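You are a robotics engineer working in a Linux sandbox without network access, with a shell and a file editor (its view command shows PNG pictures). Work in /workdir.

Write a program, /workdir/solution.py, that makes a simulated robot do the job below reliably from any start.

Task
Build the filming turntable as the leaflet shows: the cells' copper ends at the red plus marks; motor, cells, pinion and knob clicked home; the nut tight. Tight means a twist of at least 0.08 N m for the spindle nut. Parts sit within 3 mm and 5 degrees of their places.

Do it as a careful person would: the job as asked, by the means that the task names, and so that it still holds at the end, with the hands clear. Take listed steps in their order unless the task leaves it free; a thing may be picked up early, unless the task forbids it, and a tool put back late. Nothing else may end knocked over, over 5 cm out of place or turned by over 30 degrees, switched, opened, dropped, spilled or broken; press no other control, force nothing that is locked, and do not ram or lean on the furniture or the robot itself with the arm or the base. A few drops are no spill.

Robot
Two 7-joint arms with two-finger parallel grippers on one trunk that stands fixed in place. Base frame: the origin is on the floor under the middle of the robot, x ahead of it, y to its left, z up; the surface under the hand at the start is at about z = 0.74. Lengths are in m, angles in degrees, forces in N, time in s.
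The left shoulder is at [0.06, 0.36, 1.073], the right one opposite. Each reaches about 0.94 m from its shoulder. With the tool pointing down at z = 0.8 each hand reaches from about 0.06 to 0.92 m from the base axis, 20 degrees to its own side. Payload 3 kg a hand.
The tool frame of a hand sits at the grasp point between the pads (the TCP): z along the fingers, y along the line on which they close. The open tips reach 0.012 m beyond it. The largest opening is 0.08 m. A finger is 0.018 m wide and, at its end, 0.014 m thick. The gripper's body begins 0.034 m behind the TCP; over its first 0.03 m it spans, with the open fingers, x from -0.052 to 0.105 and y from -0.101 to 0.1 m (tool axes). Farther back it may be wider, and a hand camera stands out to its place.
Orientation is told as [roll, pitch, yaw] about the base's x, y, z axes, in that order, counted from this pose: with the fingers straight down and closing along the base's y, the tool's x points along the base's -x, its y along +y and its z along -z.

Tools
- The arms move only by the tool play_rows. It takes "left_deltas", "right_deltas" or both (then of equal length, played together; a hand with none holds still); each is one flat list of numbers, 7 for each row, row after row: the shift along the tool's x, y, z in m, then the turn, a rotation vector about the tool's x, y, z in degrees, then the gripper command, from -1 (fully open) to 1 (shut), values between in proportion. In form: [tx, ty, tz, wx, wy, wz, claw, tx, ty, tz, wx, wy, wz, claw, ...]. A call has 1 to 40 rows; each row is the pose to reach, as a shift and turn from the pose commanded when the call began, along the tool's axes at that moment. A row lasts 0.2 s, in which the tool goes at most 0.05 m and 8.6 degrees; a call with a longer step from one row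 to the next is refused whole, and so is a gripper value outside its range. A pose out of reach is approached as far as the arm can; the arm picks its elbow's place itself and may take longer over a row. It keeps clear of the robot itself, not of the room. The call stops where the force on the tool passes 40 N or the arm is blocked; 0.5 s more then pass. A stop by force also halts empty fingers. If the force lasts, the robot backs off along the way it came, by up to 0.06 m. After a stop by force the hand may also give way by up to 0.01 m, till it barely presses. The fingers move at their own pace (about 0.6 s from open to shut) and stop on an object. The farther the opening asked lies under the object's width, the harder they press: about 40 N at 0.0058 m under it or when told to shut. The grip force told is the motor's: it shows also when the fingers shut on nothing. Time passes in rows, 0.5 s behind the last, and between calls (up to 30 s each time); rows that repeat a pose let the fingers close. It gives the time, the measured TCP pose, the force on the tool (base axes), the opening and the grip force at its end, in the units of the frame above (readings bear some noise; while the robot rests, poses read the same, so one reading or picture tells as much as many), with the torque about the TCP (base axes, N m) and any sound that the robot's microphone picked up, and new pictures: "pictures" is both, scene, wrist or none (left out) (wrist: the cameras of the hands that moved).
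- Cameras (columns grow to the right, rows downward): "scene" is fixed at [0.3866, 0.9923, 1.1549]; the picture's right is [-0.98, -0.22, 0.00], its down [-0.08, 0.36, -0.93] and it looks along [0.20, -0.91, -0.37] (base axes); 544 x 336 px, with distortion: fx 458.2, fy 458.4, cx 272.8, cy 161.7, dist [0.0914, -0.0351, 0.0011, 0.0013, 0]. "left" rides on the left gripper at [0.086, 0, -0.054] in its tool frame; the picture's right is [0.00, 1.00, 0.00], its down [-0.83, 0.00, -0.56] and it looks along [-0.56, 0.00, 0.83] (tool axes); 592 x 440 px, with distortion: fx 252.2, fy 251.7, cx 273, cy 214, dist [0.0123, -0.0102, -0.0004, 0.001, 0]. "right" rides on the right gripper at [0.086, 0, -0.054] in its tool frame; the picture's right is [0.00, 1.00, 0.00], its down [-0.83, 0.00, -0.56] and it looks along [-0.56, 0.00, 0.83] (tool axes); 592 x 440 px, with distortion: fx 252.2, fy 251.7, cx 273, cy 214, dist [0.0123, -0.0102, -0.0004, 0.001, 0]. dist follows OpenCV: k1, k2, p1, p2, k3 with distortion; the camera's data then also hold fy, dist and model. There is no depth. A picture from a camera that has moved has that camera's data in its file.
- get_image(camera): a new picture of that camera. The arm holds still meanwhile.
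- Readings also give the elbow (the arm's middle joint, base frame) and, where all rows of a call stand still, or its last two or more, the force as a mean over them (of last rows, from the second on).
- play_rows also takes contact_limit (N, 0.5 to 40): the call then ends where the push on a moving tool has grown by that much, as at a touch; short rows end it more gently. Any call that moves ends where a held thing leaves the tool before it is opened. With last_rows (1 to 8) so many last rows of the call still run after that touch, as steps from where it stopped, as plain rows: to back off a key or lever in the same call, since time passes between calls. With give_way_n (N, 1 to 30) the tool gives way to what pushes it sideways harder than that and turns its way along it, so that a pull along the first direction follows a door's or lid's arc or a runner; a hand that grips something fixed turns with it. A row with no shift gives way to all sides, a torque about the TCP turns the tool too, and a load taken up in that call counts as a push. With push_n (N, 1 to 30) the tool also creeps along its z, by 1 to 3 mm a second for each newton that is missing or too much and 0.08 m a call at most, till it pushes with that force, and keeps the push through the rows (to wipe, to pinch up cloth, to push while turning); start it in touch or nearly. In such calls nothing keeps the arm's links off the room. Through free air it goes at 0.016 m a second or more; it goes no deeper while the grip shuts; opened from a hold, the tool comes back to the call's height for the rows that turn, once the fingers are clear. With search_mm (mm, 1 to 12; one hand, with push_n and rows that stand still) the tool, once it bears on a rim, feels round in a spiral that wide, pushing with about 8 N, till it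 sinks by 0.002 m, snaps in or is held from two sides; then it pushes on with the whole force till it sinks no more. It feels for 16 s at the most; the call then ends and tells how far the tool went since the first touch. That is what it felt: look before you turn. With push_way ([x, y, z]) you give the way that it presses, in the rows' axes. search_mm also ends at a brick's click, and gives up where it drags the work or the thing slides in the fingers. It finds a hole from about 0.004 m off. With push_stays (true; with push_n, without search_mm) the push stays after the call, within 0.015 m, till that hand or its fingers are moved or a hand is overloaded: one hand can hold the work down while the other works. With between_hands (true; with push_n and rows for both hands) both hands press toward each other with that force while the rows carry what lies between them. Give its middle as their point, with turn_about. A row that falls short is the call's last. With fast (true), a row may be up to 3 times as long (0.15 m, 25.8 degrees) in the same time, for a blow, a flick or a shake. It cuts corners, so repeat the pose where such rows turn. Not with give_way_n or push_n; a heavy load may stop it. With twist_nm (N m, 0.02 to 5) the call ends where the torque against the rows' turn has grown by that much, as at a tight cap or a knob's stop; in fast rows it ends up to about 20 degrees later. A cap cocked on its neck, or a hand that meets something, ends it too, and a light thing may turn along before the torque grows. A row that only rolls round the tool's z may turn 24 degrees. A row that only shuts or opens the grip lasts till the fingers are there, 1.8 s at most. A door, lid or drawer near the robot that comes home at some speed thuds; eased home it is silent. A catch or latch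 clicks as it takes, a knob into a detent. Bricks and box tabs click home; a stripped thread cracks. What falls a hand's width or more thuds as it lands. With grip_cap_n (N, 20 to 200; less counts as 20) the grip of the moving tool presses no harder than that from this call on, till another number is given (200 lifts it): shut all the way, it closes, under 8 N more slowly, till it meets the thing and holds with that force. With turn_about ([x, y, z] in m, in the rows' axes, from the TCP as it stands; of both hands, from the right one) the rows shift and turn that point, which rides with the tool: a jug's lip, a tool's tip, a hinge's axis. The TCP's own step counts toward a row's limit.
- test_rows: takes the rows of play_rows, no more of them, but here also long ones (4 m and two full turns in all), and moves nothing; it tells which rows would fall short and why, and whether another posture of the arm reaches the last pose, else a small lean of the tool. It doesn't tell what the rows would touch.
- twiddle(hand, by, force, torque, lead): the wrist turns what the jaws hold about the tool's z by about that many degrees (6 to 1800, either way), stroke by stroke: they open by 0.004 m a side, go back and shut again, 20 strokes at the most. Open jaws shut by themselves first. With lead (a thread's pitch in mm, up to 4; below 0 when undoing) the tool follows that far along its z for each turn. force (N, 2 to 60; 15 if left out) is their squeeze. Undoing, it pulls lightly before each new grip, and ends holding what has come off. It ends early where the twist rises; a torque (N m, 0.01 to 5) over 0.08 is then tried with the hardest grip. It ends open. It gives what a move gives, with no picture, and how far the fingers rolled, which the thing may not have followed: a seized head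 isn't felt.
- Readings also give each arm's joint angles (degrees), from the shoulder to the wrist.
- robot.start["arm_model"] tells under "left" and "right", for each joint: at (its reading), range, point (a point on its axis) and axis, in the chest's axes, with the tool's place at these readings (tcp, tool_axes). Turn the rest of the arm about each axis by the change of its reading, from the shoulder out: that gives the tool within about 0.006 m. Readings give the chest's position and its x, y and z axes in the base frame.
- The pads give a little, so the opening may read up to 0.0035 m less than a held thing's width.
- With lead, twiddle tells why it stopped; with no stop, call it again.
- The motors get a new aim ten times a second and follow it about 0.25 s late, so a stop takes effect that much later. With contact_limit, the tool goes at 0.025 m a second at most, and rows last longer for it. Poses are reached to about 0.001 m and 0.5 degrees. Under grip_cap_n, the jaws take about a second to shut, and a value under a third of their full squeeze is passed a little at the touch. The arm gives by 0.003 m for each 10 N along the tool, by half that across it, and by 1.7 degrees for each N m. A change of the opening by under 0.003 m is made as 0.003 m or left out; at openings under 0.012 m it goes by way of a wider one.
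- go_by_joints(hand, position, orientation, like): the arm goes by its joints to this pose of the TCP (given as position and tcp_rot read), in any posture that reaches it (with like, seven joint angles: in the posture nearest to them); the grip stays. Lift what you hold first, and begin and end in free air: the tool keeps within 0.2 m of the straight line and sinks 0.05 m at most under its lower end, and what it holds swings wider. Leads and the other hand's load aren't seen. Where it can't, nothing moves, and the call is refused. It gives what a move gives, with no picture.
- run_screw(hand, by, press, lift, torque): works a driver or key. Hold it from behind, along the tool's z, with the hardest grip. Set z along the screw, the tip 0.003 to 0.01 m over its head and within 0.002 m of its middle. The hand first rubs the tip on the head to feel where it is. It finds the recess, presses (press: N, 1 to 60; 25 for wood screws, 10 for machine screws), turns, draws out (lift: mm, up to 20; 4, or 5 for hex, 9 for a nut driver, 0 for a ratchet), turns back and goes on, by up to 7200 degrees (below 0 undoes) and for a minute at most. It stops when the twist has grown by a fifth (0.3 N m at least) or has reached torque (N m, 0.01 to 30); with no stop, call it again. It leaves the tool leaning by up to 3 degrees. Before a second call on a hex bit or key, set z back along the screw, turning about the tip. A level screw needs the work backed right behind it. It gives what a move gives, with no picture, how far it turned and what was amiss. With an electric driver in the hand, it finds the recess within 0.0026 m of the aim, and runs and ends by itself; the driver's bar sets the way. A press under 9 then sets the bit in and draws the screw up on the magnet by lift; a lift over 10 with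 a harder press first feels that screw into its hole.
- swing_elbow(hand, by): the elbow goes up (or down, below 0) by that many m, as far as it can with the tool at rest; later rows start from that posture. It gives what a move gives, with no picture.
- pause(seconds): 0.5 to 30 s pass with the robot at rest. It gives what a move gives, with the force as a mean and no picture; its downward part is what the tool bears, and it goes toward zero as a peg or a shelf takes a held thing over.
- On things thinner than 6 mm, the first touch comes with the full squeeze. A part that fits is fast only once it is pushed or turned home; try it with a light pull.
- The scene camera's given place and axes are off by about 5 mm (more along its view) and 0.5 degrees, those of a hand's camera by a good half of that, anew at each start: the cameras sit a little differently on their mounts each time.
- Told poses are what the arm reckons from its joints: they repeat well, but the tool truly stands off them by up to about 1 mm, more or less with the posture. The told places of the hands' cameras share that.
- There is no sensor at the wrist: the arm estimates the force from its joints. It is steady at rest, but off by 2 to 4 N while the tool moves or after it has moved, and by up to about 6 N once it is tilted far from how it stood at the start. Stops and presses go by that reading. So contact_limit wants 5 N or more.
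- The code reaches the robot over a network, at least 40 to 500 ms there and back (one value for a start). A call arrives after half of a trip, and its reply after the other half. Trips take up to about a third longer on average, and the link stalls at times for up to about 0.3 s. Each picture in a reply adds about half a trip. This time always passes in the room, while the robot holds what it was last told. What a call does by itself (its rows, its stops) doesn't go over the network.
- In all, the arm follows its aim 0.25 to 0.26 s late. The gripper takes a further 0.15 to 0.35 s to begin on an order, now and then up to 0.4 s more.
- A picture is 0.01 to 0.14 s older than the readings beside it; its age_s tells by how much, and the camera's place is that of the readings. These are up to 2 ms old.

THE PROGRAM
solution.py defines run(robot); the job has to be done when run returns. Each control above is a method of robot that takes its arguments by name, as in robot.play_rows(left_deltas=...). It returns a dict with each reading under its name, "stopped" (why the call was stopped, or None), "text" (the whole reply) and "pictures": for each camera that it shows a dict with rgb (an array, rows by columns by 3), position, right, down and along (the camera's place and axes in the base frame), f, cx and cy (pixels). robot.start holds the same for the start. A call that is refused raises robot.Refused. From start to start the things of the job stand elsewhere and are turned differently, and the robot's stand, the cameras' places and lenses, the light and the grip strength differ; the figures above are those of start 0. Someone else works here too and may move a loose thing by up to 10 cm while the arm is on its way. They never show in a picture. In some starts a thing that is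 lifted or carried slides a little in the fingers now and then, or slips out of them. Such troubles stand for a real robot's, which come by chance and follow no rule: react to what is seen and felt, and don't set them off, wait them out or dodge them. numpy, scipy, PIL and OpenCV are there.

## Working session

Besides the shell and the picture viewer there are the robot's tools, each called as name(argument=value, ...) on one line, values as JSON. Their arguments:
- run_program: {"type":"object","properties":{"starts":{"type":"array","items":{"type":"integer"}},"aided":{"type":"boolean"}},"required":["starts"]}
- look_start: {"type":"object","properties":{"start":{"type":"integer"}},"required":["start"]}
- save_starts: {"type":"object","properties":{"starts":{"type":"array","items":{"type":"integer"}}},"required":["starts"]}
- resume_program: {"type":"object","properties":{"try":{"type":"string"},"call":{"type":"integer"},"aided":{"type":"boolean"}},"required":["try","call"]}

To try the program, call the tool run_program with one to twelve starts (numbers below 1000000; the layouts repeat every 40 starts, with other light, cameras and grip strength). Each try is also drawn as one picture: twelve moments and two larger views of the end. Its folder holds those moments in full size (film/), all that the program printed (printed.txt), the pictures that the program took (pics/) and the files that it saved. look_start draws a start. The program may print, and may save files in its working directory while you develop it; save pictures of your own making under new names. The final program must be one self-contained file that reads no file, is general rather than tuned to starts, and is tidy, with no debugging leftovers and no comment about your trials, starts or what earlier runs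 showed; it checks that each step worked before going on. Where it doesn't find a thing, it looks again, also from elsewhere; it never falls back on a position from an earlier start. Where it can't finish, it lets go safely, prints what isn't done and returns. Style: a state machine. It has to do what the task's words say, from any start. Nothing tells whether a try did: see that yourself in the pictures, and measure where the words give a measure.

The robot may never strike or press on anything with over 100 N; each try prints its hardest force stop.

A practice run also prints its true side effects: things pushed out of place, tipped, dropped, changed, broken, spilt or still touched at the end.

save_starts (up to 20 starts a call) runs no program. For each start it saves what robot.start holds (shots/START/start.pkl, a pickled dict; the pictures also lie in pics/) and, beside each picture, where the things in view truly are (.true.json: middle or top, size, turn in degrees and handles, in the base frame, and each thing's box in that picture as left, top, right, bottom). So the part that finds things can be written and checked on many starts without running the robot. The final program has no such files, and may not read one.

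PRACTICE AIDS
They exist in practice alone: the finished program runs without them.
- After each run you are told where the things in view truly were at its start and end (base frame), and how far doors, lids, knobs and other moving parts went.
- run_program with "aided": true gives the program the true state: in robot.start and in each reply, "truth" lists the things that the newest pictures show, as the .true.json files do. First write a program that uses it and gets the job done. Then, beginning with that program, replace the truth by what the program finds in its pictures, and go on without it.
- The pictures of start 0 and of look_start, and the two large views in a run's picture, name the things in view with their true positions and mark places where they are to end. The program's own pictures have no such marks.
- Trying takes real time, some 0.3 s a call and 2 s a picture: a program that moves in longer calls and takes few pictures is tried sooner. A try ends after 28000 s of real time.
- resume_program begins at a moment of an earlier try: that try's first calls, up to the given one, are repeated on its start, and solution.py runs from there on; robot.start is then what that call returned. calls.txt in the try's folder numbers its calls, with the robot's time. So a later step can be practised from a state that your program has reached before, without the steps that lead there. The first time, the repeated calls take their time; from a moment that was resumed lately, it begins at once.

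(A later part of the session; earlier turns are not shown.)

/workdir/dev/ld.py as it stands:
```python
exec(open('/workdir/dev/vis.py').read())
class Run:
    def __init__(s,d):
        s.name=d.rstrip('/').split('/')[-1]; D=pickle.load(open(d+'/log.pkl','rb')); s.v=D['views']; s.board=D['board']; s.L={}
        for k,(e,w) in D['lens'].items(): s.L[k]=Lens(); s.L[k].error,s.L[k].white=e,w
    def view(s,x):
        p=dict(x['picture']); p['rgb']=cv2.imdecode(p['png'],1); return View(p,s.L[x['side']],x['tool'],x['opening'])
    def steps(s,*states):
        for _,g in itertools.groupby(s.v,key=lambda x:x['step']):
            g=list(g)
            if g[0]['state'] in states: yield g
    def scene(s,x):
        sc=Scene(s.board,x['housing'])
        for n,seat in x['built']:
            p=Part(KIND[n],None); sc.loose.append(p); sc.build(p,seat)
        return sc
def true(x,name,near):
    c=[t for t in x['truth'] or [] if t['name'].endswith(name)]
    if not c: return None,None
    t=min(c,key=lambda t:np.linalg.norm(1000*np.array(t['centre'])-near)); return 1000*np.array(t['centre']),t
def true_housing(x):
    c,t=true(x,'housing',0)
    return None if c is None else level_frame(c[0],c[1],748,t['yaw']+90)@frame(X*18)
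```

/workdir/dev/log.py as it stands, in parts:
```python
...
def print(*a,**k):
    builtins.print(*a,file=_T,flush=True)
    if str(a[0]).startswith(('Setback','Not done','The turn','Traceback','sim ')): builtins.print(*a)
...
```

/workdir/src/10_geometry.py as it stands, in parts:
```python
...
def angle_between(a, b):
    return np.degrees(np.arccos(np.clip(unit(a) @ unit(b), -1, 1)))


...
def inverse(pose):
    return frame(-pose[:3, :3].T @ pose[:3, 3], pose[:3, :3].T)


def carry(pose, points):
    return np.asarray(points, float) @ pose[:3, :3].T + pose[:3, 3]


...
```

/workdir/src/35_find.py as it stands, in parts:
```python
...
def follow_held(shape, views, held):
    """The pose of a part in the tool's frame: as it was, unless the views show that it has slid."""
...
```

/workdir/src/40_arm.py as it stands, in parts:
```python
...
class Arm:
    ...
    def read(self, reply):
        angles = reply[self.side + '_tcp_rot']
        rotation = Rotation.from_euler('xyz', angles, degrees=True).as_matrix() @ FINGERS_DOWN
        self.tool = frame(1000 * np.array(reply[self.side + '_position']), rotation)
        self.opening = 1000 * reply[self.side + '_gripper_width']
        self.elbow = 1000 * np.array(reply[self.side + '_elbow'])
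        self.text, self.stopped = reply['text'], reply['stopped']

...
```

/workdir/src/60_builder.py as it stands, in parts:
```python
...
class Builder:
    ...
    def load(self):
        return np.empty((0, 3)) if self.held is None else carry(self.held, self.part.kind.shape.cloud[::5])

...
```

```bash
cd /workdir && for s in 71 65 79; do echo "=== $s"; grep -v swing runs/023_start$s/trace.txt | sed -E 's/the (left|right) tool went since the first touch//' | cut -c1-230 | awk '/LOCATE cell|no motor/{exit} {print}' | tail -n +3; done; echo; grep -B6 -A3 "limit at 40" runs/023_start79/trace.txt | cut -c1-200; echo === 78;  grep -v swing runs/023_start78/trace.txt | cut -c1-250 | head -30
```

```text
=== 71
  86 c43 LOCATE motor [ 553.6 -157.7  760.5] tilt 0 yaw 0  err [ 0.6  1.3 -0.5] true tilt 0 yaw 37.0
  97 c46 PLAN motor right cost 3.3 lean 0/0 seat w 27 in hand [0.  0.  7.5]
       {'contact_limit': 6}  F [ 1.1 -0.4  0.5] w 36.0 
 109 c52 PICK motor held [0.4 0.  7.4] pitch -0.1 w 26.4 true [0.1 0.7 7.7]
 121 c59 ALIGN motor held [0.4 0.  7.4] pitch -0.1 w 26.4 true [0.1 0.4 7. ] H [675.3  94.4 748.1] yaw 0.2 q 0.31 true [675.  95.] 0.0 REL [-0.2  0.3  0.5] tilt 0
       {'contact_limit': 6}  rise 4.2 F [0.2 0.2 0.1] w 26.4 touch
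 124 c60 INSERT motor 
       {'push_n': 9}  rise 1.1 F [-2.1 -1.3  7.4] w 26.4 
       {'push_n': 17}  rise -1.2 F [-5.5 -3.7 14.7] w 26.4 
       {'push_n': 24}  rise -2.3 F [-5.8 -3.3 18.6] w 26.4 the force on the tool passed its limit at 40 N (the readings are from after the stop)
       {'push_n': 29}  rise -2.4 F [-11.4  -6.2  30.6] w 26.4 
 136 c64 PRESS motor 
Setback: the motor is not fast
 146 c70 CHECK motor  H [676.8  95.2 748.1] yaw 0.6 q 0.35 true [677.  96.] 0.0 | off [0.3 0.  1.2] ang 2.4 q 0.44 true off [-0.4  0.8  0.9] tilt 0
 162 c77 LOCATE motor [677.7  45.8 767.7] tilt 0 yaw 0  err [ 0.7  1.8 -0.3] true tilt 0 yaw 112.0
 162 c77 PLAN motor left cost 4.3 lean 0/0 seat w 27 in hand [0.  0.  7.5]
       {'contact_limit': 6}  F [1.3 0.6 0.7] w 35.4 
       {'contact_limit': 6}  F [1.9 0.6 0.1] w 35.4 
 178 c84 PICK motor held [-0.4  0.   7. ] pitch -0.2 w 26.4 true [-2.1 -0.7  7.4]
       {'push_n': 9}  rise 0.1 F [-2.1  2.8  8.6] w 26.4 
       {'push_n': 17}  rise -0.6 F [-5.1  4.4 16. ] w 26.4 
       {'push_n': 24}  rise -1.9 F [-4.5  4.5 22.6] w 26.4 
       {'push_n': 29}  rise -2.1 F [-7.1  6.  29.4] w 26.4 
 191 c88 PRESS motor 
Setback: the motor is not fast
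 201 c94 CHECK motor  H [678.7  96.2 747.9] yaw 0.4 q 0.32 true [678.   95.3] 1.0 | off [0.6 0.1 1.6] ang 1.3 q 0.41 true off [-0.1 -1.2  1. ] tilt 0
 209 c99 LOCATE motor [679.5  44.2 767.3] tilt 0 yaw 0  err [ 0.5  1.2 -0.7] true tilt 0 yaw 108.0
 209 c99 PLAN motor left cost 4.3 lean 0/0 seat w 27 in hand [0.  0.  7.5]
       {'contact_limit': 6}  F [ 1.  -0.1  0.1] w 35.7 
       {'contact_limit': 6}  F [ 1.3 -0.4 -0.2] w 35.7 
 226 c106 PICK motor held [0.1 0.  7.5] pitch -0.3 w 26.4 true [-1.8 -0.5  6.9]
       {'push_n': 9}  rise 1.4 F [-3.3  2.4  8.6] w 26.4 
       {'push_n': 17}  rise 0.6 F [-8.3  4.  16.1] w 26.7 
       {'push_n': 24}  rise -1.2 F [-10.8   5.7  22.8] w 26.7  heard: snap
 233 c109 PRESS motor 
 243 c115 CHECK motor  H [679.6  96.2 748.2] yaw 0.6 q 0.32 true [679.   95.3] 1.0 | off [0.3 0.3 0.2] ang 1.4 q 0.45 true off [-0.1 -1.2 -0.2] tilt 0
=== 65
  74 c44 LOCATE motor [ 510.1 -179.9  759.9] tilt 0 yaw 0  err [ 0.1 -0.9 -1.1] true tilt 0 yaw -9.0
  83 c47 PLAN motor right cost 2.3 lean 0/0 seat w 27 in hand [0.  0.  7.5]
       {'contact_limit': 6}  F [-1.5  0.   2. ] w 36.0 
  93 c53 PICK motor held [-0.1  0.   6.7] pitch -0.2 w 26.8 true [-0.4  1.   6.4]
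 104 c60 ALIGN motor held [-0.1  0.   6.7] pitch -0.2 w 26.8 true [-1.1  0.5  6.6] H [625.1  44.8 748. ] yaw -0.0 q 0.35 true [625.  45.] 0.0 REL [ 0.9 -0.4  0.2] tilt 0
       {'contact_limit': 6}  rise 4.6 F [-1.   0.1  2.5] w 26.8 touch
 106 c61 INSERT motor 
       {'push_n': 9}  rise 4.5 F [-3.4 -1.3  8. ] w 26.8 
       {'push_n': 17}  rise 3.6 F [-7.6 -5.1 15.8] w 26.8 
       {'push_n': 24}  rise 0.3 F [-10.2  -7.7  21.5] w 26.4 
       {'push_n': 29}  rise -1.0 F [-1.7 -0.8  3.1] w 26.4 the force on the tool passed its limit at 40 N (the readings are from after the stop)
 115 c65 PRESS motor 
       {}  F [-1.3 -0.5 -1. ] w 32.4 the held thing left the tool
 118 c67 CHECK motor MISHAP at [626.7  -7.7 797.9] elbow [ 296.2 -222.  1252. ]
Setback: the right hand did not get there: stopped in row 2 (right hand): the held thing left the tool; the commanded pose is now the measured one
 119 c68 RECOVER motor 
 142 c87 SURVEY motor H [624.9  44.4 747.9] yaw 0.3 board [654.4  43.8] pla[648 395] pli[ 681 -131] lar[ 699 -259] cel[570 163] cel[475 253] sma[475 -83] rol[781  97] rol[771   8] rol[794 199] pin[ 619 -106] nut[ 693 -327] kno[ 52
        errors pla 4 pli 2 lar 1 cel 5 cel 3 sma 1 rol 1 rol 1 rol 1 pin 1 nut 1 kno 1
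=== 79
  83 c44 LOCATE motor [ 702.  -346.2  761. ] tilt 0 yaw 0  err [0.  0.8 0. ] true tilt 0 yaw -43.0
  83 c44 PLAN motor right cost 2.2 lean 0/0 seat w 27 in hand [0.  0.  7.5]
       {'contact_limit': 6}  F [0.1 0.1 0.2] w 35.7 
       {'contact_limit': 6}  F [-0.7  0.6  0.5] w 35.7 
  97 c51 PICK motor held [0.  0.  7.6] pitch 0.3 w 26.7 true [-0.3 -0.3  7.6]
 106 c57 ALIGN motor held [0.  0.  7.6] pitch 0.3 w 26.7 true [-0.6 -0.5  8.5] H [724.9 -54.4 748.2] yaw -0.0 q 0.31 true [725. -55.] 0.0 REL [ 1.1  0.2 -0.7] tilt 0
       {'contact_limit': 6}  rise 5.8 F [ 0.2 -0.1 -0.6] w 26.7 touch
       {'push_n': 9}  rise 5.1 F [-3.8 -2.5  7.8] w 26.7 
       {'push_n': 9, 'search_mm': 3}  rise 1.7 F [ 0.2 -1.6  7. ] w 26.5 it sank and bears again, or is held from two sides : [-0.0043, 0.0012, -0.0035]
 121 c60 INSERT motor 
       {'push_n': 9}  rise 1.3 F [-1.4  0.1  7.9] w 26.5 
       {'push_n': 17}  rise 0.1 F [-5.3 -0.9 15.5] w 26.5  heard: snap
 125 c62 PRESS motor 
 134 c68 CHECK motor  H [723.  -53.5 748.1] yaw -2.0 q 0.39 true [723.  -53.6] -2.0 | off [-0.1 -0.4  0.7] ang 0.7 q 0.48 true off [-0.1 -0.6 -0.2] tilt 0

       {'contact_limit': 6}  F [ 0.3  1.5 -0.3] w 32.0 
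 345 c188 PICK large gear held [ 0.6  0.  12.3] pitch 0.1 w 22.8 true [ 0.7 -0.1 12.7]
 354 c194 ALIGN large gear held [ 0.6  0.  12.3] pitch 0.1 w 22.8 true [ 0.7  0.  13.1] H [723.  -53.5 748.1] yaw -2.0 q 0.39 true [723.  -53.6] -2.0 REL [-0.2 -0.  -0.8] tilt 0
       {'contact_limit': 6}  rise 0.6 F [0.5 0.1 2.6] w 22.8 
 361 c195 INSERT large gear 
 361 c195 PRESS large gear 
       {}  F [0.3 0.3 3.9] w 28.8 the force on the tool passed its limit at 40 N (the readings are from after the stop)
 368 c201 CHECK large gear  H [723.3 -53.6 748.1] yaw -2.0 q 0.42 true [723.  -53.6] -2.0 | off [-0.8  0.1  0.8] ang 0.6 q 0.46 true off [-0.2  0.6 -0.1] tilt 0
 376 c206 LOCATE roller [853.3 -32.6 755.6] tilt 90 yaw 154  err [ 0.3  0.4 -0.4] true tilt 0 yaw 152.0
 376 c206 PLAN roller right cost 15.3 lean 30/30 STAGE w 18 in hand [-5.  0.  8.]
=== 78
  59 c40 SURVEY  H [625.3  46.2 747.9] yaw -0.3 board [654.1  46. ] pla[673 361] pli[ 693 -121] lar[ 621 -359] cel[517 292] cel[596 212] sma[ 509 -162] rol[771 170] rol[650 163] rol[795   8] pin[ 621 -105] nut[ 699 -268] kno[ 526 -325]
        errors pla 2 pli 3 lar 1 cel 2 cel 2 sma 2 rol 2 rol 2 rol 1 pin 2 nut 1 kno 1
Setback: no motor in sight
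  90 c59 SURVEY  H [624.6  45.9 747. ] yaw -0.0 board [654.1  46. ] pla[673 361] pli[ 693 -121] lar[ 622 -360] cel[601 215] cel[517 293] sma[ 509 -162] rol[771 170] rol[651 163] rol[796   8] pin[ 620 -105] nut[ 699 -268] kno[ 525 -326]
        errors pla 2 pli 1 lar 0 cel 13 cel 3 sma 1 rol 2 rol 3 rol 2 pin 2 nut 1 kno 1
Setback: no motor in sight
 114 c77 SURVEY  H [624.9  46.6 746.8] yaw 0.0 board [654.1  46. ] pla[673 361] pli[ 693 -122] lar[ 622 -361] cel[517 292] cel[599 213] sma[ 509 -161] rol[771 171] rol[650 163] rol[797   7] pin[ 620 -105] mot[ 700 -268] kno[ 525 -325] nut[990 262]
        errors pla 2 pli 3 lar 2 cel 2 cel 7 sma 2 rol 2 rol 2 rol 5 pin 0 mot 370 kno 1 nut 605
Setback: that is the nut
 128 c83 LOCATE nut [ 699.5 -268.3  755.5] tilt 0 yaw 0  err [ 0.5 -0.3  1.5] true tilt 0 yaw 47.0
 141 c89 LOCATE motor [1007.3  255.1  740. ] tilt 131 yaw -42  err [627.3 338.1 -13. ] true tilt 0 yaw -32.0
Setback: no way to take the motor
 141 c89 PLAN motor 
       {}  F [1.6 1.4 0.4] w 80.1  right hand out of reach, approached as far as the arm can: row 7 (row 7: the arm is stretched; short by 0.018 m and 1.0 degrees)
 157 c94 LOCATE motor MISHAP at [ 733.6  -23.1 1139.6] elbow [ 333.1 -223.1 1190. ]
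Setback: the right hand did not get there: out of reach
       {}  F [1.2 3.  0.5] w 80.1  right hand out of reach, approached as far as the arm can: row 1 (row 1: the arm is stretched; short by 0.011 m and 0.0 degrees)
 158 c95 RECOVER motor MISHAP at [ 731.4  -22.7 1143.3] elbow [ 332.3 -224.  1193. ]
Setback: the right hand did not get there: out of reach
       {}  F [ 0.3  2.8 -0.4] w 80.1  right hand out of reach, approached as far as the arm can: row 1 (row 1: the arm is stretched; short by 0.014 m and 0.0 degrees)
 159 c96 RECOVER motor MISHAP at [ 731.6  -23.  1144.3] elbow [ 331.1 -224.9 1196. ]
Setback: the right hand did not get there: out of reach
       {}  F [-0.3  1.3 -0.9] w 80.1  right hand out of reach, approached as far as the arm can: row 1 (row 1: the arm is stretched; short by 0.012 m and 0.0 degrees)
 160 c97 RECOVER motor MISHAP at [ 730.2  -23.2 1147.2] elbow [ 329.9 -225.9 1199.1]
Setback: the right hand did not get there: out of reach
       {}  F [ 0.7  0.8 -0.5] w 80.1  right hand out of reach, approached as far as the arm can: row 1 (row 1: the arm is stretched; short by 0.012 m and 0.0 degrees)
 161 c98 RECOVER motor MISHAP at [ 728.9  -23.5 1150.2] elbow [ 329.1 -227.  1201.1]
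Setback: the right hand did not get there: out of reach
       {}  F [1.6 1.2 0.2] w 80.1  right hand out of reach, approached as far as the arm can: row 1 (row 1: the arm is stretched; short by 0.012 m and 0.0 degrees)
 162 c99 RECOVER motor MISHAP at [ 728.5  -25.  1153.9] elbow [ 327.1 -229.  1207.9]
```

```bash
cd /workdir && python3 - <<'EOF'
import pickle,glob,numpy as np
for d in sorted(glob.glob('runs/023*')):
    C=pickle.load(open(d+'/log.pkl','rb'))['calls']
    print(d,[(c[1][:2],c[10][2],round(c[7],1),(c[8] or '')[-25:-12]) for c in C if c[11] in('TIGHTEN',) and c[1]!='swing_elbow'])
EOF
for s in 47 49; do echo "== $s"; grep -v swing runs/023_start$s/trace.txt | grep -B5 -A8 "Setback" | cut -c1-220; done
```

```text
runs/023_start40 [('pl', -0.07, 24.8, ''), ('pl', 0.0, 24.8, ''), ('pl', 0.08, 25.2, ''), ('pl', -0.17, 25.0, ''), ('pl', -0.22, 25.0, ''), ('pl', -0.06, 24.1, 'e is now the ')]
runs/023_start47 [('pl', -0.18, 24.8, ''), ('pl', -0.13, 24.8, ''), ('pl', -0.17, 24.8, 'e is now the ')]
runs/023_start49 [('pl', -0.04, 24.0, ''), ('pl', -0.06, 24.0, ''), ('pl', -0.04, 24.0, 'e is now the ')]
runs/023_start54 [('pl', 0.07, 24.6, ''), ('pl', 0.16, 24.6, ''), ('pl', 0.1, 24.8, 'e is now the ')]
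runs/023_start65 []
runs/023_start71 []
runs/023_start78 []
runs/023_start79 [('pl', 0.01, 24.6, ''), ('pl', 0.07, 24.6, ''), ('pl', 0.05, 24.6, 'e is now the ')]
== 47
  84 c47 PLAN motor right cost 3.8 lean 23/0 seat w 27 in hand [0.  0.  7.5]
       {'contact_limit': 6}  F [-0.3 -0.3  1.3] w 35.7 
 100 c56 PICK motor held [-0.3  0.   6.8] pitch -0.2 w 26.9 true [-0.8 -0.3  7.8]
       {}  rise 25.3 F [-2.3 -0.8 -0.8] w 0.0 the held thing left the tool
 104 c59 ALIGN motor MISHAP at [494.8 132.9 799. ] elbow [ 263.  -190.  1263.8]
Setback: the right hand did not get there: stopped in row 4 (right hand): the held thing left the tool; the commanded pose is now the measured one
 105 c60 RECOVER motor 
 130 c79 SURVEY motor H [624.3  -5.5 748.2] yaw -0.2 board [654.2  -5.7] pla[664 369] pli[ 721 -181] lar[ 680 -377] cel[503 208] cel[603 164] sma[ 465 -254] rol[756  79] rol[ 763 -108] rol[757  39] pin[ 619 -155] nut[ 69
        errors pla 4 pli 1 lar 2 cel 4 cel 1 sma 1 rol 1 rol 1 rol 1 pin 1 nut 1 mot 10 kno 3
 148 c87 LOCATE motor [436.  164.3 750.4] tilt 145 yaw 116  err [ 1.   0.3 -0.6] true tilt 143 yaw 112.0
 148 c87 PLAN motor right cost 18.2 lean 15/30 STAGE w 27 in hand [0. 0. 5.]
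       {'contact_limit': 6}  F [-0.8 -0.4  0.7] w 35.7 
 162 c93 PICK motor held [0.5 0.  4.3] pitch -0.4 w 26.9 true [0.7 0.5 4.1]
       {'contact_limit': 6}  rise 0.2 F [-0.4 -1.3 -0.3] w 26.9 touch
== 49
 459 c250 PLAN roller right cost 13.9 lean 30/30 STAGE w 21 in hand [-5. -0.  8.]
       {'contact_limit': 6}  F [ 0.2 -0.6 -0.5] w 29.4 
 473 c257 PICK roller held [-5.8 -0.   8.1] pitch 0.0 w 16.2 true [-6.2 -0.4  8.4]
       {}  rise 64.2 F [ 0.3 -1.6 -0.2] w 0.0 the held thing left the tool
 476 c259 SET_DOWN roller MISHAP at [829.3 -41.9 830. ] elbow [ 364.1 -274.  1156. ]
Setback: the right hand did not get there: stopped in row 6 (right hand): the held thing left the tool; the commanded pose is now the measured one
 478 c260 RECOVER roller 
 506 c280 SURVEY roller H [676.2 -53.6 748.1] yaw -0.2 board [705.  -54.7] pla[765 297] pli[ 797 -209] rol[682  65] rol[841 -35] rol[839  28] nut[ 730 -401] kno[ 560 -348]
        errors pla 4 pli 0 rol 1 rol 1 rol 1 nut 1 kno 0
 528 c289 LOCATE roller [840.3 -35.8 756.2] tilt 90 yaw -179  err [ 0.3 -0.8  0.2] true tilt 0 yaw -1.0
 528 c289 PLAN roller right cost 10.2 lean 20/20 STAGE w 16 in hand [-0.  0.  8.]
       {'contact_limit': 6}  F [ 0.  -1.1 -1.6] w 23.4 
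 539 c295 PICK roller held [0.3 0.  7.3] pitch 0.2 w 14.7 true [-0.8 -1.   7.9]
       {'contact_limit': 6}  rise 0.4 F [ 0.3 -2.4  5.7] w 14.7 
--
 682 c368 PRESS roller 
 690 c374 CHECK roller  H [676.8 -53.1 748.2] yaw 0.1 q 0.40 true [676. -53.] 0.0 | off [ 0.4 -0.  -0.2] ang 0.5 q 0.31 true off [-1.7  0.2 -0.4] tilt 0
 697 c378 LOCATE roller [682.6  64.3 755.9] tilt 90 yaw 166  err [ 1.6  0.3 -0.1] true tilt 0 yaw -13.0
 697 c378 PLAN roller left cost 4.9 lean 0/0 STAGE w 21 in hand [0. 0. 5.]
       {'contact_limit': 6}  F [-1.3 -0.2  2.8] w 28.8 
Setback: no good grip on the roller
 716 c387 PICK roller 
 723 c391 LOCATE roller [687.3  55.9 756.2] tilt 90 yaw -81  err [1.3 0.9 0.2] true tilt 0 yaw -80.0
 723 c391 PLAN roller left cost 6.0 lean 0/0 STAGE w 18 in hand [ 0. -0.  5.]
       {'contact_limit': 6}  F [-0.7  0.9  1.4] w 25.8 
 735 c397 PICK roller held [-0.2 -0.   4.8] pitch -0.1 w 15.9 true [-0.9 -1.5  5.3]
       {'contact_limit': 6}  rise 0.5 F [-0.5 -1.7  2.9] w 15.9 touch
 746 c402 SET_DOWN roller 
 751 c406 LOCATE roller [582.2  40.  756.1] tilt 90 yaw -20  err [1.2 1.  0.1] true tilt 0 yaw -19.0
```

```bash
cd /workdir && grep -v swing runs/023_start40/trace.txt | grep -B10 -A12 "did not go in" | sed -E 's/the (left|right) tool went since the first touch//' | cut -c1-240; grep motor -A0 shots/38/pics/000_scene.true.json | head -2 | cut -c1-200;  python3 - <<'EOF'
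import pickle,glob,numpy as np
np.set_printoptions(precision=1,suppress=True,linewidth=220)
for d in ['runs/023_start65','runs/023_start79']:
    C=pickle.load(open(d+'/log.pkl','rb'))['calls']; n=0
    for i,c in enumerate(C):
        if c[11]=='CHECK' and C[i-1][11]!='CHECK' and n<7:
            n+=1; a=C[i-1]; b=C[i+1]
            print(int(c[3]),a[2].get('push_n'),'F',a[9],'-> open: d',c[4][:3,3]-a[4][:3,3],'F',c[9],'-> lift d',b[4][:3,3]-a[4][:3,3])
EOF
```

```text
       {'contact_limit': 6}  rise -0.5 F [0.3 0.8 3.1] w 21.0 
 458 c231 SET_DOWN roller 
 463 c235 LOCATE roller [583.1 -61.5 755.5] tilt 90 yaw -117  err [ 2.1  0.5 -0.5] true tilt 23 yaw 63.0
 463 c235 PLAN roller left cost 2.5 lean 0/0 seat w 16 in hand [0.  0.  6.5]
       {'contact_limit': 6}  F [-0.5  0.  -0.6] w 23.9 
 474 c241 PICK roller held [0.2 0.  6.2] pitch -0.1 w 14.9 true [-1.2 -2.3  6.1]
 484 c247 ALIGN roller held [0.2 0.  4. ] pitch -12.7 w 14.9 true [-0.6 -0.1  5.1] H [676.8  98.3 748. ] yaw -0.8 q 0.35 true [675.   97.7] -1.0 REL [ 0.2 -1.3 -1. ] tilt 24
       {'contact_limit': 6}  rise 14.0 F [0.3 0.3 1.5] w 14.9 touch
       {'push_n': 9}  rise 13.9 F [-2.6  1.7  8.3] w 14.9 
       {'push_n': 9, 'search_mm': 3}  rise 4.2 F [-0.6  1.6  7.4] w 14.9 it sank and bears again, or is held from two sides : [-0.0027, 0.0005, -0.0097]
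Setback: the roller did not go in
 493 c251 INSERT roller 
 502 c257 ALIGN roller held [0.2 0.  4. ] pitch -12.7 w 14.9 true [-0.4 -0.   4.6] H [676.2  98.1 747.7] yaw -0.4 q 0.36 true [675.  98.] 0.0 REL [ 0.5 -1.5 -1. ] tilt 25
       {'contact_limit': 6}  rise 14.6 F [-0.4  0.8  0.9] w 14.9 touch
       {'push_n': 9}  rise 14.5 F [-3.5  2.4  8.7] w 14.9 
       {'push_n': 9, 'search_mm': 3}  rise 4.7 F [-1.1  1.9  7.5] w 14.9 it sank and bears again, or is held from two sides : [-0.0018, 0.0005, -0.0097]
Setback: the roller did not go in
 513 c261 INSERT roller 
 522 c267 ALIGN roller held [0.2 0.  4. ] pitch -12.7 w 14.9 true [-1.5  0.3  5.6] H [676.1  98.1 747.8] yaw -0.3 q 0.35 true [675.  98.] 0.0 REL [ 1.6 -1.7 -1.7] tilt 25
       {'contact_limit': 6}  rise 14.3 F [-0.1  1.1 -0.1] w 14.9 touch
       {'push_n': 9}  rise 14.2 F [-3.7  3.   8.5] w 14.9 
       {'push_n': 9, 'search_mm': 3}  rise 2.6 F [-0.2  1.7  7.4] w 14.9 it sank and bears again, or is held from two sides : [-0.0025, 0.0007, -0.0115]
 531 c270 INSERT roller 
       {'push_n': 9}  rise 2.0 F [-3.   2.6  8.1] w 14.9 
       {'push_n': 9}  rise 1.8 F [-3.6  2.7  8.9] w 14.9 
 536 c272 PRESS roller 
 545 c278 CHECK roller  H [675.9  98.2 747.7] yaw -0.3 q 0.37 true [674.  98.] 0.0 | off [-0.4 -0.3 -0.3] ang 1.0 q 0.29 true off [-1.3 -0.1  0.2] tilt 23
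 554 c283 LOCATE roller [800.1 186.3 754.6] tilt 90 yaw 147  err [ 1.1  0.3 -1.4] true tilt 0 yaw 147.0
 554 c283 PLAN roller left cost 4.9 lean 0/0 seat w 16 in hand [0.  0.  6.5]
{"time_s": 0.0, "things": [{"name": "small gear", "centre": [0.51, -0.162, 0.754], "size": [0.027, 0.026, 0.012], "yaw": -79.0, "tilt": 0, "foot_top_z": [0.748, 0.76], "box": [313, 133, 324, 142]}, {"
116 29 F [-1.7 -0.8  3.1] -> open: d [ 0.3 -0.1 -1.6] F [-3.  -0.4  2.2] -> lift d [ 1.2 -0.3 25.1]
127 17 F [-5.3 -0.9 15.5] -> open: d [-0.1  0.  -0.1] F [-0.   1.6 -1.3] -> lift d [-0.1 -0.4 35. ]
181 9 F [-2.6  3.6  7. ] -> open: d [0.  0.  0.1] F [0.7 1.6 0.3] -> lift d [-0.6 -0.3 40.3]
229 9 F [-1.6  1.5  6.1] -> open: d [ 0.  -0.1  0.1] F [ 0.8  1.3 -0. ] -> lift d [-0.6  0.7 39.1]
279 17 F [-4.3 -5.5 15. ] -> open: d [ 0.  -0.1  0. ] F [ 1.2 -1.3 -0.4] -> lift d [-0.6  0.3 35.1]
322 None F [0.8 1.3 1.8] -> open: d [-0.1  0.  -1.3] F [0.9 0.5 0.1] -> lift d [ 0.4  0.  43.1]
362 None F [0.5 0.1 2.6] -> open: d [-0.3  0.  -1.8] F [0.3 0.3 3.9] -> lift d [-0.4  0.  43.2]
444 None F [-0.1  0.5  0.7] -> open: d [ 0.   0.  -0.1] F [-0.2  0.7  0.5] -> lift d [ 0.3 -0.1 44.8]
```

```bash
cd /workdir && cat > dev/slides.py <<'EOF'
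exec(open('/workdir/dev/ld.py').read())
np.set_printoptions(precision=1,suppress=True,linewidth=220)
for d in sys.argv[1:]:
    r=Run(d)
    for i,x in enumerate(r.v):
        if x['state']=='ALIGN' and r.v[i-1]['state']=='PICK':
            p=r.v[i-1]; k=x['kind']; c0,t0=true(p,k,p['tool'][:3,3]); out=[]
            g=[y for y in r.v[i:i+2] if y['step']==x['step']]
            for y in g:
                c,t=true(y,k,y['tool'][:3,3])
                if t and t0: out.append((carry(inverse(y['tool']),c)-carry(inverse(p['tool']),c0),t['tilt']))
            H=follow_held(SH[k],[r.view(y) for y in g],x['held']); e=(H-x['held'])[:3,3]; pit=angle_between(H[:3,2],x['held'][:3,2])
            if out and (abs(out[-1][0][2])>1.4 or abs(out[-1][0][0])>2.2 or abs(e[2])>0 or pit>0.1): print(r.name,int(x['t']),k,'true',[o[0] for o in out],t0['tilt'],[o[1] for o in out],'lean %.0f/%.0f'%(angle_between(p['tool'][:3,2],-Z),angle_between(x['tool'][:3,2],-Z)),'est z %.1f pitch %.0f'%(e[2],pit))
EOF
python3 dev/slides.py runs/021* runs/023*; python3 -c "
import json
d=json.load(open('/workdir/shots/38/pics/000_scene.true.json'))
print([t for t in d['things'] if 'motor' in t['name']])"
```

```text
021_start0 449 roller true [array([-1.3, -0.6,  2. ]), array([-1.6, -0.7,  1.8])] 0 [2, 0] lean 0/0 est z 0.0 pitch 0
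021_start0 942 plinth true [array([ 19.8, -77.2,  50.8])] 0 [0] lean 15/15 est z -9.0 pitch 20
021_start12 486 roller true [array([ 1.5, -0.8,  0.1]), array([ 2.6, -0.7,  0.6])] 0 [1, 1] lean 0/0 est z 0.0 pitch 0
021_start32 96 motor true [array([ 0.2, -0.9, -0.5]), array([-0.3, -0.3, -0.2])] 0 [0, 0] lean 0/0 est z -1.9 pitch 0
021_start32 614 knob true [array([ 1.4,  0.7, -1.1]), array([ 1.2,  0. , -1.5])] 0 [0, 0] lean 0/0 est z 0.0 pitch 0
021_start8 629 platter true [array([-0.5,  1.8,  0.9]), array([-0.3,  1.6,  2.5])] 8 [0, 0] lean 8/1 est z 0.0 pitch 0
023_start40 478 roller true [array([ 0.5,  2.3, -1. ]), array([ 0.6,  2.2, -1. ])] 23 [21, 24] lean 0/0 est z -2.2 pitch 13
023_start40 851 platter true [array([-0.4,  1.5,  0.4]), array([-1.3,  1.2, -0.1])] 0 [1, 1] lean 0/1 est z 2.0 pitch 0
023_start40 1245 plinth true [array([0.7, 0.7, 0.9]), array([ 0.7, -0.3,  1.9])] 0 [0, 0] lean 20/20 est z 0.0 pitch 0
023_start47 385 cell true [array([0.9, 0.9, 1.8]), array([0.8, 0.9, 2.1])] 9 [10, 10] lean 15/15 est z 3.2 pitch 0
023_start47 431 pinion true [array([-0.4, -0.6, -2. ]), array([-0.7, -0.5, -1.9])] 0 [1, 1] lean 0/0 est z 0.0 pitch 0
023_start49 338 pinion true [array([-0.5, -0.5, -0.4]), array([-0.5, -0.6,  1.4])] 0 [0, 0] lean 0/0 est z 0.0 pitch 0
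023_start49 663 roller true [array([-1.5,  2.6,  1.3]), array([-1.5,  2.6,  1.1])] 0 [5, 4] lean 0/0 est z 0.0 pitch 12
023_start49 817 knob true [array([-1.5,  0.5,  1. ]), array([-1.1, -0.2,  0.8])] 0 [0, 0] lean 0/0 est z 2.5 pitch 0
023_start54 665 roller true [array([-0.3, -0.1,  0.8]), array([-0.2, -0.3,  1.4])] 0 [1, 1] lean 0/0 est z 0.0 pitch 0
023_start71 323 cell true [array([ 2.1,  2. , -2.9]), array([ 1.5,  1.5, -3.3])] 6 [3, 3] lean 15/15 est z -1.8 pitch 0
023_start71 714 roller true [array([ 0.3, -0.1, -0.8]), array([-0.1, -0.2, -1.3])] 0 [1, 12] lean 0/0 est z -1.9 pitch 12
[{'name': 'gear motor', 'centre': [0.38, -0.083, 0.753], 'size': [0.027, 0.027, 0.026], 'yaw': -32.0, 'tilt': 0, 'foot_top_z': [0.74, 0.766], 'box': [342, 166, 354, 178]}]
```

```bash
cd /workdir && wc -l src/* dev/*.py && cat dev/build.sh
```

```text
   300 src/10_geometry.py
   142 src/20_kit.py
   202 src/30_vision.py
   232 src/35_find.py
   186 src/40_arm.py
   157 src/45_scene.py
   210 src/50_plan.py
   348 src/60_builder.py
    18 dev/cal.py
    37 dev/collect.py
    12 dev/confuse.py
    42 dev/dims.py
    16 dev/elbow.py
    63 dev/exp.py
    51 dev/fit0.py
    17 dev/hold.py
    16 dev/ik.py
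     8 dev/layouts.py
    23 dev/ld.py
    35 dev/lib0.py
    44 dev/lib1.py
    84 dev/log.py
    13 dev/meas.py
    21 dev/parts.py
    33 dev/plans.py
    13 dev/slides.py
     9 dev/sub.py
    17 dev/survey.py
    16 dev/tab.py
    34 dev/util.py
    29 dev/vis.py
     7 dev/why.py
  2435 total
#!/bin/bash
cd /workdir; cat src/*.py "$@" > solution.py; python3 -c "import ast;ast.parse(open('solution.py').read())"
```

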